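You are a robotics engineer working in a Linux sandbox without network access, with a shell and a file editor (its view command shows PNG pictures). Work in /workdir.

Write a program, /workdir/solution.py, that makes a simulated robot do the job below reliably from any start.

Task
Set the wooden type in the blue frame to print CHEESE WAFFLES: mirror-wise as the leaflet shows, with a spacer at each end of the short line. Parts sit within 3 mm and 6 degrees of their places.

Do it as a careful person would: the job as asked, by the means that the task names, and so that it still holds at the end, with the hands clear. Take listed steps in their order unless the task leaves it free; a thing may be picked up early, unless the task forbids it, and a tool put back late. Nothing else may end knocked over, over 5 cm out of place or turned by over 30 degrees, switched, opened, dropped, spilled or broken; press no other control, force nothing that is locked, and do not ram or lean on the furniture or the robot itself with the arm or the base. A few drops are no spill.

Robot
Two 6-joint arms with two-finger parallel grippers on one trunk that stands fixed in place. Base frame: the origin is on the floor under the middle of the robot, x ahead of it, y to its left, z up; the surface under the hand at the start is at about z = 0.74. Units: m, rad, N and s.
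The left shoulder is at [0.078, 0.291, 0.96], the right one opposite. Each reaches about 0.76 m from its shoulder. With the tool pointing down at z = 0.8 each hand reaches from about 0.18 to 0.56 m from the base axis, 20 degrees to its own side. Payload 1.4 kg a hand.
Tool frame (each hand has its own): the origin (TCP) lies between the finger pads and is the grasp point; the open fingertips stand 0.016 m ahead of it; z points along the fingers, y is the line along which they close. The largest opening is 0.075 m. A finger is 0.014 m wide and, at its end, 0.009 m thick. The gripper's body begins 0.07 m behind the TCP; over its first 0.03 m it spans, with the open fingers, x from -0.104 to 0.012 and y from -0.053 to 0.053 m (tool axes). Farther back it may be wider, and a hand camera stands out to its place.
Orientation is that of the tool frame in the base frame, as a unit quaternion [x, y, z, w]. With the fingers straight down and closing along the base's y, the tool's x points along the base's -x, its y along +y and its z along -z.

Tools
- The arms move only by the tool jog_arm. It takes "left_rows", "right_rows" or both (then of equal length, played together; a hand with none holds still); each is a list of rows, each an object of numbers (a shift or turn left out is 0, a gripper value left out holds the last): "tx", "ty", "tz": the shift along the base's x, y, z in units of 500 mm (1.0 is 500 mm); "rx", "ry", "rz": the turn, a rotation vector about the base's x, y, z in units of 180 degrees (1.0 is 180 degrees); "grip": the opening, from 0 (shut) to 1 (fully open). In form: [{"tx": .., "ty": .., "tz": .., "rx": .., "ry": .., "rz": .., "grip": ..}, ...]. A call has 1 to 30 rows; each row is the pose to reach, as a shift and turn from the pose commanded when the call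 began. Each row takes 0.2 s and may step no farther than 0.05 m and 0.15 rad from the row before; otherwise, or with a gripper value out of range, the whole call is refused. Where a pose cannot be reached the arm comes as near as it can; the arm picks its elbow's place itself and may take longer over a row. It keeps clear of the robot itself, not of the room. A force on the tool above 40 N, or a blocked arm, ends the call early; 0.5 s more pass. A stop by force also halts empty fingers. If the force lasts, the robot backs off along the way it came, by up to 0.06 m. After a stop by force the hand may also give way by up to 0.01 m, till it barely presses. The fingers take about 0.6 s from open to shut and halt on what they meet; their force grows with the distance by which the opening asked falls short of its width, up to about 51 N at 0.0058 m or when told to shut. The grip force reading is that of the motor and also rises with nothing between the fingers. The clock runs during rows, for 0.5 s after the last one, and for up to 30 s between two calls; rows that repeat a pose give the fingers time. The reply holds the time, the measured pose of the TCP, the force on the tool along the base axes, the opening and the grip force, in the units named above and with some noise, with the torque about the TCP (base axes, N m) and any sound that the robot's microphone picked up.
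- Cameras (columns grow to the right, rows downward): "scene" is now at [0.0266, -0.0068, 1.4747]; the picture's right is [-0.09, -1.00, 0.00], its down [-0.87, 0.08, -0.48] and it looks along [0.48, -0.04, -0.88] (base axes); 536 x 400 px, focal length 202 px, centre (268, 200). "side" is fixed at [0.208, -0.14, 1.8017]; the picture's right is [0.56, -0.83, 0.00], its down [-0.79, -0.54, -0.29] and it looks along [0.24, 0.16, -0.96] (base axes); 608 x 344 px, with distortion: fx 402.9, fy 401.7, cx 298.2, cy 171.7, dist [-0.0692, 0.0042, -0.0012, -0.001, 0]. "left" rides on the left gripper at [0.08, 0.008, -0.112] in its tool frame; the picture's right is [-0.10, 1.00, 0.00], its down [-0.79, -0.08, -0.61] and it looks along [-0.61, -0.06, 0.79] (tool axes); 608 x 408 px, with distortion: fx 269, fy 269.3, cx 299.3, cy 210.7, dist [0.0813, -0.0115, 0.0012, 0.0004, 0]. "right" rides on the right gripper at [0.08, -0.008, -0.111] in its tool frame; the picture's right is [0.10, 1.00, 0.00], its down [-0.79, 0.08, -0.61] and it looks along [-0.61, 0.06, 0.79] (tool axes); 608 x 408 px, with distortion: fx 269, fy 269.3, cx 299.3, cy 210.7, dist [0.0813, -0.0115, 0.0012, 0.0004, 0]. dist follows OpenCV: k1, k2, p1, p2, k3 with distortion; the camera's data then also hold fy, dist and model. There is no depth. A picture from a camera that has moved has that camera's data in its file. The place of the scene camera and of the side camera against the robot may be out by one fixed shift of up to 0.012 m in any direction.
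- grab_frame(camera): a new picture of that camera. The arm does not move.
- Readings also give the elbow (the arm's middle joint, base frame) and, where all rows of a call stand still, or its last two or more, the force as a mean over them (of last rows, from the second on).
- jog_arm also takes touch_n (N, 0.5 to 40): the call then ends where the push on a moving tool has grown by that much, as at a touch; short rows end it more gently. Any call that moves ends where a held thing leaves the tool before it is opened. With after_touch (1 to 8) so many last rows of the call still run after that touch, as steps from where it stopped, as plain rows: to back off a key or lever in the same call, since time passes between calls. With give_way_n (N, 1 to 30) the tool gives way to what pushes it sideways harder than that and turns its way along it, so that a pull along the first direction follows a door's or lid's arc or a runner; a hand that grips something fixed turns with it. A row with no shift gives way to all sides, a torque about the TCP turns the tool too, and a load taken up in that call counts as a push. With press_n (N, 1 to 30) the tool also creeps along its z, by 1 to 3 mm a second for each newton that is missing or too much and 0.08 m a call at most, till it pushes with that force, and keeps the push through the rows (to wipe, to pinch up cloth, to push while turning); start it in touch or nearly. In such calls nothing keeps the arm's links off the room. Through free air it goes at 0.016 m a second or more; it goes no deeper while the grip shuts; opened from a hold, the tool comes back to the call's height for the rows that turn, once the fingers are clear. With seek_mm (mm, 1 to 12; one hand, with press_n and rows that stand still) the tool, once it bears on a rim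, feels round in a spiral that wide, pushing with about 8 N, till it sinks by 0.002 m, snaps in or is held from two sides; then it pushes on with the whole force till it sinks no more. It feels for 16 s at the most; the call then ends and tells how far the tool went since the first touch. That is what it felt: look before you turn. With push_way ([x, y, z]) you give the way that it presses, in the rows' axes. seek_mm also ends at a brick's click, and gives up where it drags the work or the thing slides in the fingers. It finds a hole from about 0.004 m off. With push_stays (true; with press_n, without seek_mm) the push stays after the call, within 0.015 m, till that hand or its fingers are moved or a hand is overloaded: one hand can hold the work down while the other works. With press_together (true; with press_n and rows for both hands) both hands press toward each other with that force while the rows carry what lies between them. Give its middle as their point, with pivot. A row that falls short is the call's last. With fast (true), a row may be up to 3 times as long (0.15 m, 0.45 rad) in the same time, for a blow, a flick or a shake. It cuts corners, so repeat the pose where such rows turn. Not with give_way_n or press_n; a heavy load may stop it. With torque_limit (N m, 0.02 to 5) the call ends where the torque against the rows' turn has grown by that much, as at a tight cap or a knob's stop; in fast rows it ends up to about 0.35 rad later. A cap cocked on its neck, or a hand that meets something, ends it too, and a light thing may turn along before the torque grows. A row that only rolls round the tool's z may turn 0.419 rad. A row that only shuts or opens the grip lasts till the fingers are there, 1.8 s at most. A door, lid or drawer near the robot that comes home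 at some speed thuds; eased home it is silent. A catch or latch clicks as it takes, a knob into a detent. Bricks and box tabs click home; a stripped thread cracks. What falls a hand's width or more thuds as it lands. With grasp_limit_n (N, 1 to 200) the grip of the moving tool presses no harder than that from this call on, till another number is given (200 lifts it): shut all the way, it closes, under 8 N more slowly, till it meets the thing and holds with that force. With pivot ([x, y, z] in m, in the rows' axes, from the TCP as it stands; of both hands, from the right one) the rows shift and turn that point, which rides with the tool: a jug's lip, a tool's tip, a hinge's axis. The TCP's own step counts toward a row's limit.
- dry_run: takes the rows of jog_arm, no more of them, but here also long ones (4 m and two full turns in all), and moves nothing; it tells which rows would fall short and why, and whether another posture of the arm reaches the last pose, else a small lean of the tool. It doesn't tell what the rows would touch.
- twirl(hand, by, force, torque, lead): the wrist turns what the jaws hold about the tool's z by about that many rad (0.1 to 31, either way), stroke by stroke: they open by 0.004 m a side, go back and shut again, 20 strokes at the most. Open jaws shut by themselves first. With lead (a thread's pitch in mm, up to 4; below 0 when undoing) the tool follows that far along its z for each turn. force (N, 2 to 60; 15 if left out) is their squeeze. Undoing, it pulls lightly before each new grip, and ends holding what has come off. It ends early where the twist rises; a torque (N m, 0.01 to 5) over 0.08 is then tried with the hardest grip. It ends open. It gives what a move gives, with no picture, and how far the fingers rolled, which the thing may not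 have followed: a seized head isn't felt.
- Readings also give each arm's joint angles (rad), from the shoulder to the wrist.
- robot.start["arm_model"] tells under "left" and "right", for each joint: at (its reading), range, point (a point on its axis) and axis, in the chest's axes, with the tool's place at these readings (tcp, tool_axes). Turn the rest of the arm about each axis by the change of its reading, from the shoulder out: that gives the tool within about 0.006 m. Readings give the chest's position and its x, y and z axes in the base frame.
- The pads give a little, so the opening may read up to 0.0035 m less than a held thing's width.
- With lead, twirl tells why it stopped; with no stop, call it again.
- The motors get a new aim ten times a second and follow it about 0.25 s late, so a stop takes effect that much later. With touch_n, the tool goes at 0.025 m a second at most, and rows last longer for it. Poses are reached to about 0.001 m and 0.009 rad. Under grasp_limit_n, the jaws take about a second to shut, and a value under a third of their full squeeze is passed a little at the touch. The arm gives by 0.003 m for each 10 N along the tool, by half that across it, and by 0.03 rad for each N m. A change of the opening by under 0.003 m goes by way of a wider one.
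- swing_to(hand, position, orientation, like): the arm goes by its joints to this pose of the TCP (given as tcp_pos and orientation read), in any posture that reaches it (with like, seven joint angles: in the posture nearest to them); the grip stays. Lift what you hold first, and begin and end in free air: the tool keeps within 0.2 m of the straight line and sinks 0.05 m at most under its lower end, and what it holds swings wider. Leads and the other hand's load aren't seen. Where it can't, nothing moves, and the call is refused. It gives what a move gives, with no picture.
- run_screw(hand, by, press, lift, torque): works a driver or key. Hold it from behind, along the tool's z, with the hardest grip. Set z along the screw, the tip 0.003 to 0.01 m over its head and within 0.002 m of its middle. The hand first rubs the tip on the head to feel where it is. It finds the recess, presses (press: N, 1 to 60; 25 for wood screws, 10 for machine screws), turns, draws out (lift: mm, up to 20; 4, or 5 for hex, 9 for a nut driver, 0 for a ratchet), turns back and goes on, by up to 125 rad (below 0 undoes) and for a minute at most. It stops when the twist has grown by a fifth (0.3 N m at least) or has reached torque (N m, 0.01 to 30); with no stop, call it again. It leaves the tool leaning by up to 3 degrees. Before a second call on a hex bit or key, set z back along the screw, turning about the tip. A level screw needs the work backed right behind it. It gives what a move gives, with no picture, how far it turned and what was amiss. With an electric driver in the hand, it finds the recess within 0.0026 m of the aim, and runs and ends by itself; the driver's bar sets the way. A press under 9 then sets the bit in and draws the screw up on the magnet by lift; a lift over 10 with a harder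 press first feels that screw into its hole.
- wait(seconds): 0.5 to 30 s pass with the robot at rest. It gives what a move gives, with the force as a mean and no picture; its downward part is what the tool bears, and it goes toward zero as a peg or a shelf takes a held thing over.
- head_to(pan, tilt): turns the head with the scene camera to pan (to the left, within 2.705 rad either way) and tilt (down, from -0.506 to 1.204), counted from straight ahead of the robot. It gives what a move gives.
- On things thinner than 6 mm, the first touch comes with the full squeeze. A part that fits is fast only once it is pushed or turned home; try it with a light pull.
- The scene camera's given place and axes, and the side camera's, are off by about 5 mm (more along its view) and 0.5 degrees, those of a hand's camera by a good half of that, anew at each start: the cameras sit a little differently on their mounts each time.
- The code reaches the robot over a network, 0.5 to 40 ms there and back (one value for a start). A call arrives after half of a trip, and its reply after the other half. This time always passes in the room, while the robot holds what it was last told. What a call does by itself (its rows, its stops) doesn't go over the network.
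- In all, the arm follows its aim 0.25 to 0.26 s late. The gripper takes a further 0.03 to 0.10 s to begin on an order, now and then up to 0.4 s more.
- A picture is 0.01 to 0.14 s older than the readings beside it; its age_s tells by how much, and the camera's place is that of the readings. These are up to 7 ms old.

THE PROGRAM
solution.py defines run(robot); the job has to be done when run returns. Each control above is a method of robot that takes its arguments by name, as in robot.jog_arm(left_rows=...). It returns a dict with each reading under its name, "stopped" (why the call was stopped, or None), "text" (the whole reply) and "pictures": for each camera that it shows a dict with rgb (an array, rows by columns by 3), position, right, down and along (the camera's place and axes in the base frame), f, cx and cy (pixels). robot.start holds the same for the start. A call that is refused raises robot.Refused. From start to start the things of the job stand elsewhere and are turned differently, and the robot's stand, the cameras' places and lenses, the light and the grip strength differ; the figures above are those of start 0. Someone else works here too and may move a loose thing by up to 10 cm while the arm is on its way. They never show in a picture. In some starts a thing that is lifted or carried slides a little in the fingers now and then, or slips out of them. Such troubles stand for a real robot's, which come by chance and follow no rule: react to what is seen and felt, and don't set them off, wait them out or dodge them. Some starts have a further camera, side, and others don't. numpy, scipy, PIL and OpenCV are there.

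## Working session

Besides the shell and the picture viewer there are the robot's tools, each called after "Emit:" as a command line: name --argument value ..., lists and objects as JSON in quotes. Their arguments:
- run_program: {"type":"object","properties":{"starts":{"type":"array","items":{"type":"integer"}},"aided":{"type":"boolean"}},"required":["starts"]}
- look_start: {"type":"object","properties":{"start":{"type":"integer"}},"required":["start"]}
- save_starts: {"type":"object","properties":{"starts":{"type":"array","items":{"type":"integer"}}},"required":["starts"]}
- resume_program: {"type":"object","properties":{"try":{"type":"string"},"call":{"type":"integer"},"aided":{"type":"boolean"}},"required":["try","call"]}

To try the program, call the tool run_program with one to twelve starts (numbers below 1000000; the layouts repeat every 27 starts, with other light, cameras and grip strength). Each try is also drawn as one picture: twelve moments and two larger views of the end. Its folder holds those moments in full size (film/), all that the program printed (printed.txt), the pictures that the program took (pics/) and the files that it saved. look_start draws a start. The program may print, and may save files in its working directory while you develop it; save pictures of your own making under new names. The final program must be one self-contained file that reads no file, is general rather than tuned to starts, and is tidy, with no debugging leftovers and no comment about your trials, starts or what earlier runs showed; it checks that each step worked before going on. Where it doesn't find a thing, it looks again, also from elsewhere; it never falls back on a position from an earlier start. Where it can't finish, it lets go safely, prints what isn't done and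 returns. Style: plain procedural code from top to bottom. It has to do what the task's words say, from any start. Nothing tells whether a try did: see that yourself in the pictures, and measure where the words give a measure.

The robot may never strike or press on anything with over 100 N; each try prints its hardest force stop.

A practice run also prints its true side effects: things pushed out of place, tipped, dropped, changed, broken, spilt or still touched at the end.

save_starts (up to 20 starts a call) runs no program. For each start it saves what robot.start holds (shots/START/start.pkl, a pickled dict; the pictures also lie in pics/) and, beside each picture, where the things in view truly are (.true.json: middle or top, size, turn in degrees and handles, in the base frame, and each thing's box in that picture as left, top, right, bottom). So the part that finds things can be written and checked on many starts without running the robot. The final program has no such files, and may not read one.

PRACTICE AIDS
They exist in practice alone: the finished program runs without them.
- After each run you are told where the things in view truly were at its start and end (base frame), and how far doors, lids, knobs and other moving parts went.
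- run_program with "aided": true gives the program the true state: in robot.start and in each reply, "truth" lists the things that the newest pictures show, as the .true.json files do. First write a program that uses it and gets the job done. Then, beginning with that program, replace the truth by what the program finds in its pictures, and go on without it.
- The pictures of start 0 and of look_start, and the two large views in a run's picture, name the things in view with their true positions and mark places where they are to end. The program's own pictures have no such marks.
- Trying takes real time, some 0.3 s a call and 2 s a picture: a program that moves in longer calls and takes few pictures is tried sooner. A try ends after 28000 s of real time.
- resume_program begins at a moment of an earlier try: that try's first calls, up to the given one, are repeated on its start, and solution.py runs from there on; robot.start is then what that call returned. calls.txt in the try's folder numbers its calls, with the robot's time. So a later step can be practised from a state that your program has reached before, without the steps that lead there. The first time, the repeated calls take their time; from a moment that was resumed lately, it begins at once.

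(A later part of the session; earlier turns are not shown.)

```bash
cd /workdir; cat src/40_pic.py; sed -n 100,196p src/50_frame.py
```

```text
# ---------------------------------------------------------------- pictures

# A finger's outline in the tool frame (mm), with y counted from its pad.
FINGER = np.array([(-70, 0, -70), (-29.3, 0, -15), (-6.5, 0, 16.2), (5.4, 0, 16.2), (5.4, 2.7, 16.2),
                   (7, 6.5, -12.9), (8, 12.5, -30), (10, 24, -56), (10, 24, -78), (10, 0, -78)]) * 1e-3


def blur(image, sigma):
    return cv2.GaussianBlur(image, (0, 0), sigma)


def sample(image, where, border=cv2.BORDER_CONSTANT):
    where = where.astype(np.float32)
    return cv2.remap(image, where[..., 0], where[..., 1], cv2.INTER_LINEAR, borderMode=border)


def pixels(pic, points):
    """Where points, given in the camera's axes, show in its picture."""
    depth = np.maximum(points[..., 2], 1e-3)
    x, y = np.clip(points[..., 0] / depth, -1.7, 1.7), np.clip(points[..., 1] / depth, -1.7, 1.7)
    k1, k2, p1, p2, k3 = pic["dist"]
    r = x * x + y * y
    bend = 1 + r * (k1 + r * (k2 + r * k3))
    flat = np.stack([x * bend + 2 * p1 * x * y + p2 * (r + 2 * x * x),
                     y * bend + p1 * (r + 2 * y * y) + 2 * p2 * x * y], -1)
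    return flat * pic["focal"] + pic["centre"]


def project(pic, points):
    return pixels(pic, apply(inv(pic["pose"]), points))


def plane(xs, ys, z):
    """A grid of points on a level plane: x grows with the columns, y with the rows."""
    x, y = np.meshgrid(xs, ys)
    return np.stack([x, y, np.full_like(x, z)], -1)


def make_picture(raw, pose):
    pic = dict(pose=pose, focal=(raw["f"], raw.get("fy", raw["f"])), centre=(raw["cx"], raw["cy"]),
               dist=raw.get("dist", (0, 0, 0, 0, 0)), rgb=np.asarray(raw["rgb"])[..., :3].astype(np.float32))
    pic["free"] = np.ones(pic["rgb"].shape[:2], np.float32)
    return pic


def balance(pic, xs, ys):
    """Scales the colours so that the table, seen at these places, is a middle grey."""
    where = project(pic, plane(xs, ys, TABLE))
    colours = sample(pic["rgb"], where)[sample(pic["free"], where) > 0.99]
    colours = colours[(colours.min(1) > 40) & (colours.max(1) < 245)]
    tint, grey, brightness = np.log(colours / colours[:, 1:2]), np.zeros(3), 128
    for spread in (0.25, 0.12, 0.06):
        near = np.abs(tint - grey).max(1, initial=0) < spread
        if near.sum() > 20:
            grey, brightness = np.median(tint[near], 0), np.median(colours[near, 1])
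    pic["rgb"] = (pic["rgb"] / np.exp(grey) * 128 / brightness).astype(np.float32)


def warmth(rgb):
    """Above zero for wood, near zero for grey, below zero for blue."""
    return (rgb[..., 0] - rgb[..., 2]) / (rgb[..., 0] + rgb[..., 2] + 20)


def hand_picture(arm, raw, gap):
    """A picture from a hand's camera, with the gripper masked out."""
    pic = make_picture(raw, tool_pose(arm) @ arm["mount"])
    for side in (-1, 1):
        finger = (FINGER + (0, gap / 2, 0)) * (1, side, 1)
        cv2.fillPoly(pic["free"], [pixels(pic, apply(inv(arm["mount"]), finger)).astype(np.int32)], 0)
    cv2.rectangle(pic["free"], (85, 296), (525, pic["free"].shape[0]), 0, -1)
    pic["free"] = cv2.erode(pic["free"], np.ones((7, 7), np.uint8))
    return pic


def look(robot, job, arm):
    pic = hand_picture(arm, robot.grab_frame(camera=arm["name"])["pictures"][arm["name"]], arm["gap"])
    x, y = job["frame"][:2, 3]
    balance(pic, x + np.arange(-0.12, 0.24, 0.005), y + np.arange(-0.48, 0.48, 0.005))
    keep("look", arm=arm, job=job, pic=pic)
    return pic


def edge_points(corners, spacing, trim):
    """Rows of (point, direction) along a chain of corners."""
    rows = []
    for a, b in zip(corners, corners[1:]):
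        length = np.linalg.norm(b - a)
        count = int(np.clip(length / spacing, 3, 50))
        for s in np.linspace(min(trim, length / 4), length - min(trim, length / 4), count):
            rows.append(np.r_[a + (b - a) * s / length, (b - a) / length])
    return np.array(rows)


def fit_edges(pic, field, pose, edges, spread, reaches):
    """Moves a body, posed in the camera's axes, till its edges lie where the field falls steeply."""
    x, spread = np.zeros(6), np.array(spread)
    for reach in reaches:
        points = apply(pose @ twist(x), edges[:, :3])
        at = pixels(pic, points)
        along = pixels(pic, apply(pose @ twist(x), edges[:, :3] + 1e-3 * edges[:, 3:])) - at
        along /= np.linalg.norm(along, axis=1, keepdims=True) + 1e-9
        out = along[:, ::-1] * (1, -1)
        span = np.arange(-reach - 2, reach + 2.01, 0.5)
        lines = at[:, None] + span[:, None] * out[:, None]
        profile = sum(sample(field, lines + k * along[:, None], cv2.BORDER_REPLICATE) for k in (-1, 0, 1)) / 3
        fall, span = profile[:, :-4] - profile[:, 4:], span[2:-2]
        peak = np.clip((fall * np.exp(-0.5 * (span / reach)**2)).argmax(1), 2, len(span) - 3)
        a, b, c = (fall[np.arange(len(peak)), peak + k] for k in (-2, 0, 2))
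        offset = span[peak] + np.clip(0.5 * (a - c) / np.minimum(a - 2 * b + c, -1e-6), -1, 1)
        found = at + offset[:, None] * out
        free = sample(pic["free"], np.stack([at + 3 * out, at - 3 * out, found], 1)).min(1)
        in_view = (points[:, 2] > 0.03) & (free > 0.99)
        use = in_view & (b > 6) & (b >= a) & (b >= c)
        if use.sum() < 30:
            return None
        for _ in range(4):
            misses = [((pixels(pic, apply(pose @ twist(x + nudge), edges[use, :3])) - found[use]) * out[use]).sum(1)
                      for nudge in np.eye(7, 6, -1) * 1e-5]
            miss, slopes = misses[0], (np.array(misses[1:]) - misses[0]) / 1e-5
            weighted = slopes / (1 + (6 * miss / reach)**2) / (reach / 3)**2
            information = weighted @ slopes.T + np.diag(spread**-2.0)
            x = x - np.linalg.solve(information, weighted @ miss + x / spread**2)
    return dict(pose=pose @ twist(x), share=(np.abs(miss) < 1).sum() / in_view.sum(), count=use.sum())


def bearing(arm, point):
    return np.arctan2(point[1] - 0.3 * arm["side"], point[0] - 0.06)


def vantages(robot, job, arm, aims, points, margin):
    """Free tool poses over the aims, and for each of them which of the points its camera sees well."""
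    yaws = (-1.75, -1.3, -0.6, 0, 0.6, 1.3, 1.75)
    stances = list(itertools.product((0.3, 0.24), yaws, (0.3, 0.05, -0.2), (-0.35, 0, 0.35)))
    poses = np.array([viewpoint(arm, aim, height, bearing(arm, aim) + yaw, pitch, roll)
                      for aim in aims for height, yaw, pitch, roll in stances])
    poses = poses[allowed(job, arm, poses, margin, 0.08) & (poses[:, 2, 3] > RIM + 0.04 + margin)]
    if not len(poses):
        return poses, np.zeros((0, len(points)), bool)
    pic = hand_picture(arm, robot.start["pictures"][arm["name"]], FULL_GAP)
    free = cv2.erode(pic["free"], np.ones((25, 25), np.uint8), borderValue=0)
    cameras = poses @ arm["mount"]
    rays = points - cameras[:, None, :3, 3]
    length = np.linalg.norm(rays, axis=-1)
    in_view = sample(free, pixels(pic, rays @ cameras[:, :3, :3])) > 0.99
    return poses, in_view & (length < 0.4) & (-rays[..., 2] > 0.68 * length)


def frame_views(robot, job, arm):
    """Pictures of the frame from postures that differ from one another in every joint."""
    aims = job["frame"][:3, 3] + plane((-0.12, -0.06, 0), arm["side"] * np.array((0, 0.06, 0.12)), 0).reshape(-1, 3)
    poses, seen = vantages(robot, job, arm, aims, apply(job["frame"], SLOT_EDGES[::8, :3]), 0.035)
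    share = seen.mean(1)
    postures = inverse(arm["side"], poses[share >= min(0.9, share.max(initial=0) - 0.15)])
    chosen, views, pics = list(postures[:1]), [], []
    while len(chosen) < min(8, len(postures)):
        unlike = np.linalg.norm((postures[:, None] - chosen) * (2, 2, 1.5, 1.5, 1.5, 0.7), axis=2).min(1)
        chosen.append(postures[unlike.argmax()])
    for posture in sorted(chosen, key=lambda q: q[5]):
        if go(robot, job, arm, forward(arm["side"], posture), FULL_GAP):
            pics.append(look(robot, job, arm))
            guess = match_frame(pics[-1], job["frame"], 0.12, 0.3)[1]
            fit = fit_frame(pics[-1], guess, [0.03] * 3 + [0.1] * 3, (14, 9, 6, 4, 3, 3))
            if fit:
                views.append(dict(arm=arm, motors=arm["motors"], play=arm["play"], frame=fit["pose"]))
    return views, pics


def fit_fingers(arm, pics):
    """Corrects the camera's place on the hand from where the open fingers show."""
    finger = edge_points(FINGER[1:7], 0.0025, 0.002) + (0, FULL_GAP / 2, 0, 0, 0, 0)
    edges = np.r_[finger, finger * (1, -1, 1, -1, 1, -1)]
    dark = -np.mean([np.minimum(pic["rgb"].mean(2), 110) for pic in pics], 0)
    whole = dict(pics[0], free=np.ones_like(dark))
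    fit = fit_edges(whole, dark, inv(arm["mount"]), edges, [0.004] * 3 + [0.001] * 3, (12, 12, 8, 5, 3, 3))
    if fit and fit["share"] > 0.6:
        arm["mount"] = inv(fit["pose"])


def fit_arms(job, views):
    """Finds each arm's joint offsets and sag, and the frame's pose, from the views of the frame."""
    def corrected(arm, x):
        x = x[:15] if arm["side"] > 0 else x[15:30]
        tips = shift(0, 0, TIP)
        return dict(arm, offset=x[:6], sag=SAG + x[6:12],
                    mount=tips @ twist(np.r_[0, 0, 0, x[12:]]) @ inv(tips) @ arm["mount"])

    def misses(x):
        frame = job["frame"] @ twist(np.r_[x[30:33], 0, 0, x[33]])
        rows = []
        for view in views:
            arm = dict(corrected(view["arm"], x), motors=view["motors"], play=view["play"])
            rows.append(untwist(inv(frame) @ tool_pose(arm) @ arm["mount"] @ view["frame"]))
        return np.array(rows) / (0.001, 0.001, 0.001, 0.004, 0.004, 0.003)

    spread = np.r_[np.tile([0.04] * 6 + [0.008] * 6 + [0.005] * 3, 2), 0.008, 0.007, 0.001, 0.007]
    x = least_squares(lambda x: np.r_[misses(x).ravel(), x / spread], np.zeros(34), x_scale=spread,
                      loss="soft_l1", f_scale=2).x
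    note("worst", np.abs(misses(x)).max(1).round(1))
    job["frame"] = job["frame"] @ twist(np.r_[x[30:32], 0, 0, 0, x[33]])
    for arm in job["arms"]:
        arm.update(corrected(arm, x))


def calibrate(robot, job):
    """Measures both arms against the frame, and moves the map of the room to agree with them."""
    views = []
    for arm in job["arms"]:
        own, pics = frame_views(robot, job, arm)
        if len(own) < 4:
            return False
        fit_fingers(arm, pics)
        views += own
    first = job["frame"]
    fit_arms(job, views)
    if apart(job["frame"], first) < 0.045:
        error, sideways = job["frame"] @ inv(first), job["frame"][1, 3] - first[1, 3]
        job.update(leaflet=error @ job["leaflet"], wall=job["wall"] + sideways, left=job["left"] + sideways,
                   trays=[(error @ pose, half) for pose, half in job["trays"]])
    note("calibrated", len(views), job["frame"][:3, 3], [(a["offset"] * 1e3).round(1) for a in job["arms"]])
    return True
```

```bash
cd /workdir; ls; wc -l src/*
```

```text
build.py
bx.sh
exp
pics
runs
shots
solution.py
src
src_016
src_017
src_018
src_019
src_020
src_023
src_026
src_027
start0
view
  107 src/10_head.py
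  172 src/20_arm.py
   99 src/30_room.py
  125 src/40_pic.py
  196 src/50_frame.py
  293 src/60_parts.py
   67 src/70_survey.py
  206 src/75_plan.py
  423 src/80_handle.py
   24 src/90_run.py
 1712 total
```

```bash
cd /workdir; cat src/80_handle.py
```

```text
# ---------------------------------------------------------------- picking up and putting down

def through(arm, poses, pace):
    """Link angles along straight lines from the first of these poses through the others."""
    return [q for a, b in zip(poses, poses[1:]) for q in straight(arm, a, b, pace)]


def settle(robot, arm, pose, tolerance, tries):
    """Moves on till the joints' readings put the tool at a pose."""
    for _ in range(tries):
        miss = step(pose, tool_pose(arm))
        note("   settle", (miss * 1e3).round(1))
        if np.abs(miss[:3]).max() < tolerance:
            break
        if not go_straight(robot, arm, pose):
            return False
    return True


def rise(robot, arm, height):
    return go_straight(robot, arm, shift(0, 0, height) @ tool_pose(arm))


def holding(arm):
    return arm["gap"] > 0.006 and arm["squeeze"] > 12


def forget(job, part):
    job["parts"] = [other for other in job["parts"] if other is not part]


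def find_again(robot, job, pose):
    search(robot, job, pose[:2, 3], (0.12, 0.12), 2)


def widest_opening(job, grip, pose, own):
    """As much more opening than a grip needs as the things around the part leave room for."""
    for more in (0.010, 0.005):
        opening = min(grip["opening"] + more, FULL_GAP)
        if crowding(job, (pose @ grip["tool"])[None], opening, own)[0] == 0:
            return opening
    return grip["opening"]


def lookout(job, arm, grip, pose):
    """Where to look at a part from: just over it. A hand that lies flat is rolled so that its camera comes up."""
    hover = pose @ grip["hover"]
    if not grip["flat"]:
        return held_off(hover)
    poses = held_off(hover @ shift(-OFFSET, 0, 0) @ turn(2, (0, -0.8, 0.8, -1.25, 1.25)) @ shift(OFFSET, 0, 0))
    costs = strain(job, arm, poses) + crowding(dict(job, parts=[]), poses, FULL_GAP, None) + (3, 1, 1, 0, 0)
    return poses[costs.argmin()]


def stays_put(robot, job, arm, pose):
    """Looks at a spacer again from one side: a gleam that only looks like one does not keep its place."""
    right = (tool_pose(arm) @ arm["mount"])[:3, 0] * (0.03, 0.03, 0)
    asides = np.array([shift(*way * right + (0, 0, 0.005)) @ tool_pose(arm) for way in (1, -1)])
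    costs = strain(job, arm, asides)
    if costs.min() == np.inf or not go_straight(robot, arm, asides[costs.argmin()]):
        return costs.min() == np.inf
    again = pinpoint(look(robot, job, arm), "_", pose)
    return again is not None and apart(again, pose) < 0.005


def close_look(robot, job, plan):
    """Hovers over the planned part and measures its pose; None if it stands otherwise than planned."""
    arm, grip, part, pose = plan["arm"], plan["grip"], plan["part"], plan["pose"]
    if not go(robot, job, arm, lookout(job, arm, grip, pose), widest_opening(job, grip, pose, part)):
        job["failed"].append((arm["side"], pose @ grip["tool"]))
        return None
    pic = look(robot, job, arm)
    forget(job, part)
    others = notice(job, pic, pose[:2, 3])
    seen = pinpoint(pic, part["kind"], pose)
    keep("fit", pic=pic, kind=part["kind"], guess=pose, fit=None if seen is None else dict(pose=seen), arm=arm, job=job, stage="hover")
    if seen is None or part["kind"] == "_" and not stays_put(robot, job, arm, levelled(seen, pose[2, 3])):
        note("not seen", part["kind"], pose[:3, 3])
        if not any(other["kind"] == part["kind"] and apart(other["pose"], pose) < 0.11 and other["doubt"] < 1
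                   for other in others):
            find_again(robot, job, pose)
        return None
    job["parts"] = [other for other in job["parts"] if apart(other["pose"], seen) > 0.016]
    part.update(pose=levelled(seen, pose[2, 3]), score=1.3)
    job["parts"].append(part)
    if apart(seen, pose) > 0.015 or seen[:3, 0] @ pose[:3, 0] < np.cos(0.25):
        return None
    return seen if np.isfinite(grip_cost(job, arm, grip, part["pose"][None], part)[0]) else None


def too_high(arm, pose):
    return tool_pose(arm)[2, 3] - pose[2, 3]


def reach_round(robot, arm, tool, opening):
    """Lines the open fingers up just over a part and lowers them; False if something stops them early."""
    over = shift(0, 0, 0.017) @ tool
    if not (go_straight(robot, arm, over, opening, pace=0.012) and settle(robot, arm, over, 0.003, 2)):
        return False
    lead = arm["lead"].copy()
    down = (go_straight(robot, arm, tool, pace=0.008) and too_high(arm, tool) < 0.009
            and settle(robot, arm, tool, 0.002, 5))
    if too_high(arm, tool) > 0.002:
        # The fingers rest on something, which tells nothing about the joints' friction.
        arm["lead"] = lead
    return down


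def close_on(robot, arm, grip, pose, opening, leeway):
    """Shuts the fingers on a part. Where they end too high on it, they come down again less wide, and
    then a little to either side."""
    tool, narrow = pose @ grip["tool"], grip["opening"] - 0.006
    for aside, gap in ((0, opening), (0, narrow), (0.0025, narrow), (-0.0025, narrow)):
        if reach_round(robot, arm, tool @ shift(0, aside, 0), gap) and too_high(arm, tool) < leeway:
            shut = relax(robot, arm) and jog(robot, arm, STILL, 0, grasp_limit_n=SQUEEZE) and jog(robot, arm, STILL * 2)
            if shut and too_high(arm, tool) < leeway:
                return True
            note("  REOPEN", shut)
            set_gap(robot, arm, max(grip["opening"], arm["gap"] + 0.006))
            if not shut:
                regain(robot, arm)
        note("  blocked", (step(tool, tool_pose(arm)) * 1e3).round(1))
        if too_high(arm, tool) > 0.03 or not rise(robot, arm, 0.01):
            break
    return False


def pick(robot, job, plan):
    """Takes up the planned part and returns its pose in the tool's axes, or None."""
    arm, grip, part = plan["arm"], plan["grip"], plan["part"]
    pose = close_look(robot, job, plan)
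    if pose is None or grip["flat"] and not go_straight(robot, arm, held_off(pose @ grip["hover"])):
        return None
    opening = widest_opening(job, grip, pose, part)
    # A spacer is low, and slips from a shallow grip; but beside a tray's wall the fingers get no deeper.
    free_spacer = part["kind"] == "_" and crowding(job, (pose @ grip["tool"])[None], opening, part)[0] < 1
    shut = close_on(robot, arm, grip, pose, opening, 0.004 if free_spacer else 0.0075)
    note("  gripped", arm["gap"] * 1e3, (step(pose @ grip["tool"], tool_pose(arm)) * 1e3).round(1))
    square = -0.0026 < arm["gap"] - grip["width"] < 0
    aslant = 0 <= arm["gap"] - grip["width"] < grip["opening"] - grip["width"] - SPARE_GAP + 0.002
    if not (shut and holding(arm) and (square or aslant and not plan["direct"])):
        note("BADGRIP")
        if shut and not holding(arm):
            # The fingers may have passed over its top, so it is looked for lower down next time.
            part.update(pose=shift(0, 0, -0.005) @ part["pose"], doubt=part["doubt"] + 0.3)
        if shut:
            set_gap(robot, arm, max(arm["gap"] + SPARE_GAP, grip["opening"]))
        if go_straight(robot, arm, held_off(pose @ grip["hover"])):
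            regain(robot, arm)
        return None
    held = inv(tool_pose(arm)) @ pose
    forget(job, part)
    lifted = shift(0, 0, CARRY - pose[2, 3]) @ tool_pose(arm) @ shift(0, 0, -0.015 * grip["flat"])
    go_straight(robot, arm, held_off(lifted))
    return squared(held, grip["axis"]) if square else held


def put_down(robot, job, arm, place, held, origin):
    """Stands the held part on a free spot, turned so that it can be taken to its place from there."""
    grip = carrying(held, arm["gap"])
    for _ in range(4):
        pose = best_stopover(job, arm, grip, None, origin, *stopovers(job, place, None))[1]
        tool = pose @ grip["tool"]
        if go(robot, job, arm, shift(0, 0, CARRY - pose[2, 3]) @ tool) and holding(arm):
            notice(job, hide(look(robot, job, arm), place["kind"], tool_pose(arm) @ held), pose[:2, 3])
            if all(apart(part["pose"], pose) > 0.04 or part["doubt"] > 1 for part in job["parts"]):
                break
        else:
            job["failed"].append((arm["side"], tool))
        if not holding(arm):
            return False
    go_straight(robot, arm, shift(0, 0, -0.002) @ tool, touching=True, pace=0.01)
    note("  put", (step(tool, tool_pose(arm)) * 1e3).round(1), pose[:3, 3])
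    job["parts"].append(dict(kind=place["kind"], pose=levelled(tool_pose(arm) @ held, pose[2, 3]), score=1, doubt=0))
    relax(robot, arm)
    set_gap(robot, arm, grip["opening"])
    rise(robot, arm, 0.05)
    return True


# ---------------------------------------------------------------- setting

def locate_frame(job, pic, guess, spread=0.004):
    """The frame's pose in a picture, with the type that is already set masked out."""
    for place in job["places"]:
        if place["filled"]:
            pic = hide(pic, place["kind"], guess @ place["pose"])
    fit = fit_frame(pic, guess, np.multiply(spread, (1, 1, 0.5, 2.5, 2.5, 5)), (16, 10, 6, 4, 3), 45)
    return fit and pic["pose"] @ fit["pose"]


def view_frame(robot, job, arm):
    """Looks at the whole frame from above; returns the picture and the frame's pose in it, or None."""
    aims = job["frame"][:3, 3] + plane((-0.08, -0.04, 0), arm["side"] * np.array((0, 0.04, 0.08)), 0).reshape(-1, 3)
    poses, seen = vantages(robot, job, arm, aims, apply(job["frame"], OUTER_EDGES[::8, :3]), 0.035)
    eyes = apply(inv(job["frame"]), (poses @ arm["mount"])[:, :3, 3])
    merit = seen.mean(1) - np.linalg.norm((eyes - (0, 0, 0.2)) * (0.7, 1.5, 1), axis=1)
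    for pose in poses[np.argsort(-merit - 0.05 * job["dice"].random(len(poses)))[:3]]:
        if go(robot, job, arm, pose, None if holding(arm) else FULL_GAP):
            pic = look(robot, job, arm)
            frame = locate_frame(job, pic, job["frame"])
            if frame is None:
                frame = locate_frame(job, pic, match_frame(pic, job["frame"], 0.12, 0.8)[1], 0.008)
            if frame is not None:
                job["frame"] = levelled(frame, RIM)
                return pic, frame
    return None


def letter_match(pic, pose, kind):
    """How well a block's letter shows near the place that its pose gives, and how far off it is."""
    span = np.arange(-27, 28) / 1000
    view = sample(pic["rgb"][..., 0].copy(), project(pic, apply(pose, plane(span, span, SHAPES[kind]["height"]))))
    pairs = (view, INK_FILTERS[list(GLYPHS).index(kind), 0]), (view, FACE[0]), (view**2, FACE[0])
    ink, mean, square = (cv2.matchTemplate(image, np.float32(weights.reshape(37, 37)), cv2.TM_CCORR)
                         for image, weights in pairs)
    scores = ink / np.sqrt(np.maximum(square - mean**2, 0) + 60)
    scores = cv2.resize(scores, None, fx=5, fy=5, interpolation=cv2.INTER_LANCZOS4)
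    row, column = np.unravel_index(scores.argmax(), scores.shape)
    return scores.max(), (column - 47) * 0.0002, (row - 47) * 0.0002


def standing_off(pic, frame, place):
    """How far across its slot the top of a place's part stands from the middle; None if a picture does
    not show the right part at that place."""
    kind, pose = place["kind"], frame @ place["pose"]
    if kind == "_":
        fit = fit_part(pic, kind, pose, (0.002, 0.003, 0.0007, 0.1, 0.005, 0.02), (2, 1.2, 0.6, 0, 0, 0))
        x, y, _ = apply(inv(pose) @ fit["pose"], (0, 0, SPACER[2])) if fit else (1, 1, 1)
        score = metal_share(pic, apply(pose, SPACER_FACE + (x, 0, 0))[None])[0] - 0.1
    else:
        score, x, y = letter_match(pic, pose, kind)
    note("  in place", kind, round(score, 2), round(x * 1e3, 1), round(y * 1e3, 1))
    return y if score > 0.75 and -0.0085 < x < 0.0035 and abs(y) < 0.003 else None


def enter(robot, arm, place, frame, held, wall, inset):
    """Dips one edge of the held part into the slot, slides it to the wall, rights the part, lowers it and
    packs it up to its neighbour, pressing lightly on what guides it. If it does not go in, it is lifted clear."""
    aims = [tool_pose(arm)]

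    def aim(x, y, z, lean, along=0.0, to_wall=0.0, down=0.0):
        force = frame[:3, :3] @ (along, wall * to_wall, -down)
        return pushing(arm, leaning(frame, place, wall, x, y, z, lean) @ inv(held), force)

    def press(*further):
        """Moves on through further aims, and returns where the part's lowest edge has got to."""
        aims[:] = aims[-1:] + list(further)
        if not (follow(robot, arm, through(arm, aims, 0.004), touching=True) and holding(arm)):
            return np.full(3, np.nan)
        x, y, z = apply(inv(frame @ place["pose"]) @ tool_pose(arm) @ held, (0, wall * BLOCK[1] / 2, 0))
        note("   edge", round(x * 1e3, 1), round((wall * y - SLOT_HALF[1]) * 1e3, 1), round((z - SLOT_DEPTH) * 1e3, 1))
        return np.array((x, wall * y - SLOT_HALF[1], z - SLOT_DEPTH))

    x, guide = (0.001, 0.7) if place["last"] else (-0.005, 0)
    edge = press(aim(-ASIDE, -inset, 0.004, LEAN), aim(x, -inset, 0.004, LEAN), aim(x, -inset, 0.004, LEAN, 2 * guide))
    if edge[2] < 0.02:
        edge = press(aim(x, -inset, -0.009, LEAN, guide), aim(x, -inset, -0.009, LEAN, guide, 0, 1.5))
    dipped = edge[2]
    if dipped < 0.002:
        edge = press(aim(x, 0, dipped - 0.001, LEAN, guide, 1.8, 1.3))
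        if edge[1] < 0.004:
            edge = press(aim(x, 0.001, dipped - 0.002, 0, guide, 1.6, 1.3))
        if edge[1] < 0.005:
            edge = press(aim(x, 0, -0.012, 0, guide, 0.3, 2.5))
        _, y, floor = edge
        if y < 0.005 and floor < min(dipped + 0.0015, -0.003):
            edge = press(aim(x, y, floor, 0, guide, 0, 0.8), aim(0.001, y, floor, 0, 2, 0, 0.8))
            if edge[2] < 0.01:
                edge = press(aim(edge[0], y, floor, 0, 0.5, 0, 2))
            if edge[2] < floor + 0.002:
                return True
    if edge[2] < 0.03:
        aims[:], x, y = [tool_pose(arm)], edge[0] - 0.002, min(edge[1], 0)
        press(aim(x, y, edge[2] + 0.004, 0), aim(x, y, 0.02, 0))
    return False


def insert(robot, job, arm, place, held):
    """Takes the held part to its place, sets it in, lets go of it and draws back; False if it is not in."""
    for inset in (0.004, 0.0055, 0.003):
        cost, wall = entry_cost(job, arm, place, inv(held))
        over, near, down = (leaning(job["frame"], place, wall, x, -inset, z, LEAN) @ inv(held)
                            for x, z in ((-ASIDE, CARRY - RIM), (-ASIDE, 0.02), (0, -0.004)))
        job["failed"].append((arm["side"], down))
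        if not (np.isfinite(cost) and holding(arm) and go(robot, job, arm, over) and go_straight(robot, arm, near)):
            continue
        pic, part = look(robot, job, arm), tool_pose(arm) @ held
        fit = fit_part(pic, place["kind"], part, (0.002, 0.0005, 0.002, 0.02, 0.06, 0.04))  # dev
        note("  held", fit and round(fit["explained"], 2), fit and (untwist(inv(part) @ fit["pose"]) * 1e3).round(1))
        frame = locate_frame(job, hide(pic, place["kind"], part), job["frame"])
        note("  frame", None if frame is None else (untwist(inv(job["frame"]) @ frame) * 1e3).round(1))
        keep("fit", pic=pic, kind=place["kind"], guess=part, fit=fit, arm=arm, job=job, frame=job["frame"] if frame is None else frame, stage="held", place=place)
        if frame is None:
            before = job["frame"]
            if not (rise(robot, arm, 0.03) and view_frame(robot, job, arm) and apart(before, job["frame"]) < 0.005
                    and go(robot, job, arm, over) and go_straight(robot, arm, near)):
                continue
            frame = before
        job["frame"] = levelled(frame, RIM)
        entered = enter(robot, arm, place, frame, held, wall, inset)
        keep("in", entered=entered, wall=wall, kind=place["kind"], place=place)
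        if entered and relax(robot, arm):
            set_gap(robot, arm, BLOCK[1] + SPARE_GAP)
            tool = tool_pose(arm)
            follow(robot, arm, through(arm, [tool, shift(0, 0, 0.02) @ tool, over], 0.012))
            return True
        note("  NOT IN")
    return False


def seated(robot, job, arm, place):
    """Whether the part just set shows in its place from close by."""
    pic = look(robot, job, arm)
    frame = locate_frame(job, hide(pic, place["kind"], job["frame"] @ place["pose"]), job["frame"])
    keep("fit", pic=pic, kind=place["kind"], guess=job["frame"] @ place["pose"], fit=None, arm=arm, job=job, frame=job["frame"] if frame is None else frame, stage="seated", place=place)
    return frame is not None and standing_off(pic, frame, place) is not None


def tamp(robot, job, arm, place, off):
    """Presses with the shut fingers on the raised side of a part that is wedged at a slant in its slot."""
    to_end = 0.003 * np.sign(place["pose"][0, 3]) * (place["kind"] == "_")
    top = job["frame"] @ place["pose"] @ shift(to_end, -0.004 * np.sign(off), SHAPES[place["kind"]]["height"])
    stances = list(itertools.product(np.arange(8) * np.pi / 4, (0, -0.15, -0.3, -0.45, 0.15, 0.3)))
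    tools = np.array([top @ pointing_down(*stance) @ shift(0, 0, -TIP) for stance in stances])
    costs = np.maximum(strain(job, arm, tools), strain(job, arm, shift(0, 0, 0.035) @ tools)) + np.abs(stances)[:, 1]
    tool = tools[costs.argmin()]
    high, over = shift(0, 0, 0.035) @ tool, shift(0, 0, 0.01) @ tool
    if (costs.min() < np.inf and go(robot, job, arm, high, 0) and go_straight(robot, arm, over)
            and settle(robot, arm, over, 0.002, 3)):
        aims = [over, shift(0, 0, -0.003) @ tool, pushing(arm, tool, (0, 0, -4.5))]
        follow(robot, arm, through(arm, aims, 0.004), touching=True)
        note("  tamped", place["kind"], (step(tool, tool_pose(arm)) * 1e3).round(1))
        relax(robot, arm)
        go_straight(robot, arm, high)


def proof(robot, job):
    """Looks the set type over, presses down what stands at a slant, and returns the places that are not right."""
    arm = next(arm for arm in job["arms"] if arm["side"] * job["frame"][1, 3] >= 0)
    places = [place for place in job["places"] if place["filled"]]
    faulty, seen = np.ones(len(places), bool), False
    for last in (False, False, False, True):
        view = view_frame(robot, job, arm) if faulty.any() else None
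        if view is None:
            continue
        offs = np.array([standing_off(*view, place) for place in places], float)
        offs -= np.median(offs[np.isfinite(offs)]) if np.isfinite(offs).sum() > 4 else 0
        note("PROOF", (offs * 1e3).round(1))
        faulty, seen = faulty & ~(np.abs(offs) < (0.0015 if last else 0.001)), True
        for index in np.flatnonzero(faulty & np.isfinite(offs) & (not last)):
            tamp(robot, job, arm, places[index], offs[index])
    return [places[index] for index in np.flatnonzero(faulty & seen)]


def take_out(robot, job, place):
    """Grips whatever stands askew at a place, and stands it on the table again."""
    place["filled"] = False
    _, arm, grip = min(setting_grips(job, place), key=lambda way: way[0])
    pose, opening = job["frame"] @ place["pose"] @ shift(-0.003, 0, 0.001), grip["opening"] + 0.011
    note("TAKE OUT", place["name"])
    shut = go(robot, job, arm, pose @ grip["hover"], opening) and close_on(robot, arm, grip, pose, opening, 0.008)
    held = inv(tool_pose(arm)) @ pose
    rise(robot, arm, 0.045)
    if not (shut and holding(arm) and put_down(robot, job, arm, place, held, pose)):
        find_again(robot, job, tool_pose(arm))


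def clear(robot, job, faulty):
    """Empties each line from its end back to the last part that sits right."""
    for place in job["places"][::-1]:
        if place["filled"] and any(other["line"] == place["line"] and other["index"] <= place["index"]
                                   for other in faulty):
            take_out(robot, job, place)
            faulty = proof(robot, job)


def fill(robot, job, place):
    """Fetches a fitting part and sets it in a place, trying other ways where one fails. True if it shows there."""
    for _ in range(7):
        plan = choose(job, place)
        if plan is None:
            survey(robot, job, 0.1)
            plan = choose(job, place)
        if plan is None:
            break
        arm = plan["arm"]
        note("PLAN", place["kind"], arm["name"], plan["direct"], plan["cost"], np.degrees(np.arcsin(plan["grip"]["tool"][2, :2])).round(), plan["grip"]["cost"], plan["pose"][:2, 3])
        held = pick(robot, job, plan)
        if held is None:
            job["failed"].append((arm["side"], plan["pose"] @ plan["grip"]["tool"]))
        elif plan["direct"] and insert(robot, job, arm, place, held):
            place["filled"] = True
            return seated(robot, job, arm, place)
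        elif not (holding(arm) and put_down(robot, job, arm, place, held, plan["part"]["pose"])):
            note("DROPPED")
            find_again(robot, job, tool_pose(arm))
        if held is not None and plan["direct"]:
            break
    return False


def set_lines(robot, job):
    """Fills the places in their order. After any trouble, and at the end, the type is looked over and what
    does not sit right is set anew; a line that keeps giving trouble waits for the other one. Returns the
    places that are not right."""
    faulty, troubles = [], {text: 0 for text, _ in LINES}
    for _ in range(14):
        clear(robot, job, faulty)
        for place in sorted(job["places"], key=lambda place: troubles[place["line"]] // 3):
            if not place["filled"]:
                if not fill(robot, job, place):
                    note("TROUBLE")
                    troubles[place["line"]] += 1
                    break
                job["failed"] = []
        faulty = proof(robot, job)
        unset = [place for place in job["places"] if not place["filled"]]
        if not faulty + unset:
            break
    return faulty + unset
```

```bash
cd /workdir; cat src/90_run.py
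```

```text
# ---------------------------------------------------------------- the job

def run(robot):
    arms = [make_arm(robot, "left", 1), make_arm(robot, "right", -1)]
    job = dict(arms=arms, parts=[], places=make_places(), failed=[], dice=np.random.default_rng(0))
    for arm, other in zip(arms, arms[::-1]):
        swing(robot, arm, PARKED)
        arm.update(parked=True, other=other)
    if not any(see_room(robot, job, pan) for pan in (0, 0.3, -0.3)):
        print("Nothing is set: the frame and the leaflet were not found.")
        return
    if not any(calibrate(robot, job) for _ in range(2)):
        print("Nothing is set: the hands' cameras could not make out the frame.")
        return
    survey(robot, job)
    faulty = set_lines(robot, job)
    for arm in arms:
        park(robot, job, arm)
    if faulty:
        print("Not set, or not seen to sit right:", ", ".join(place["name"] for place in faulty))
    else:
        print("Both lines are set.")
```

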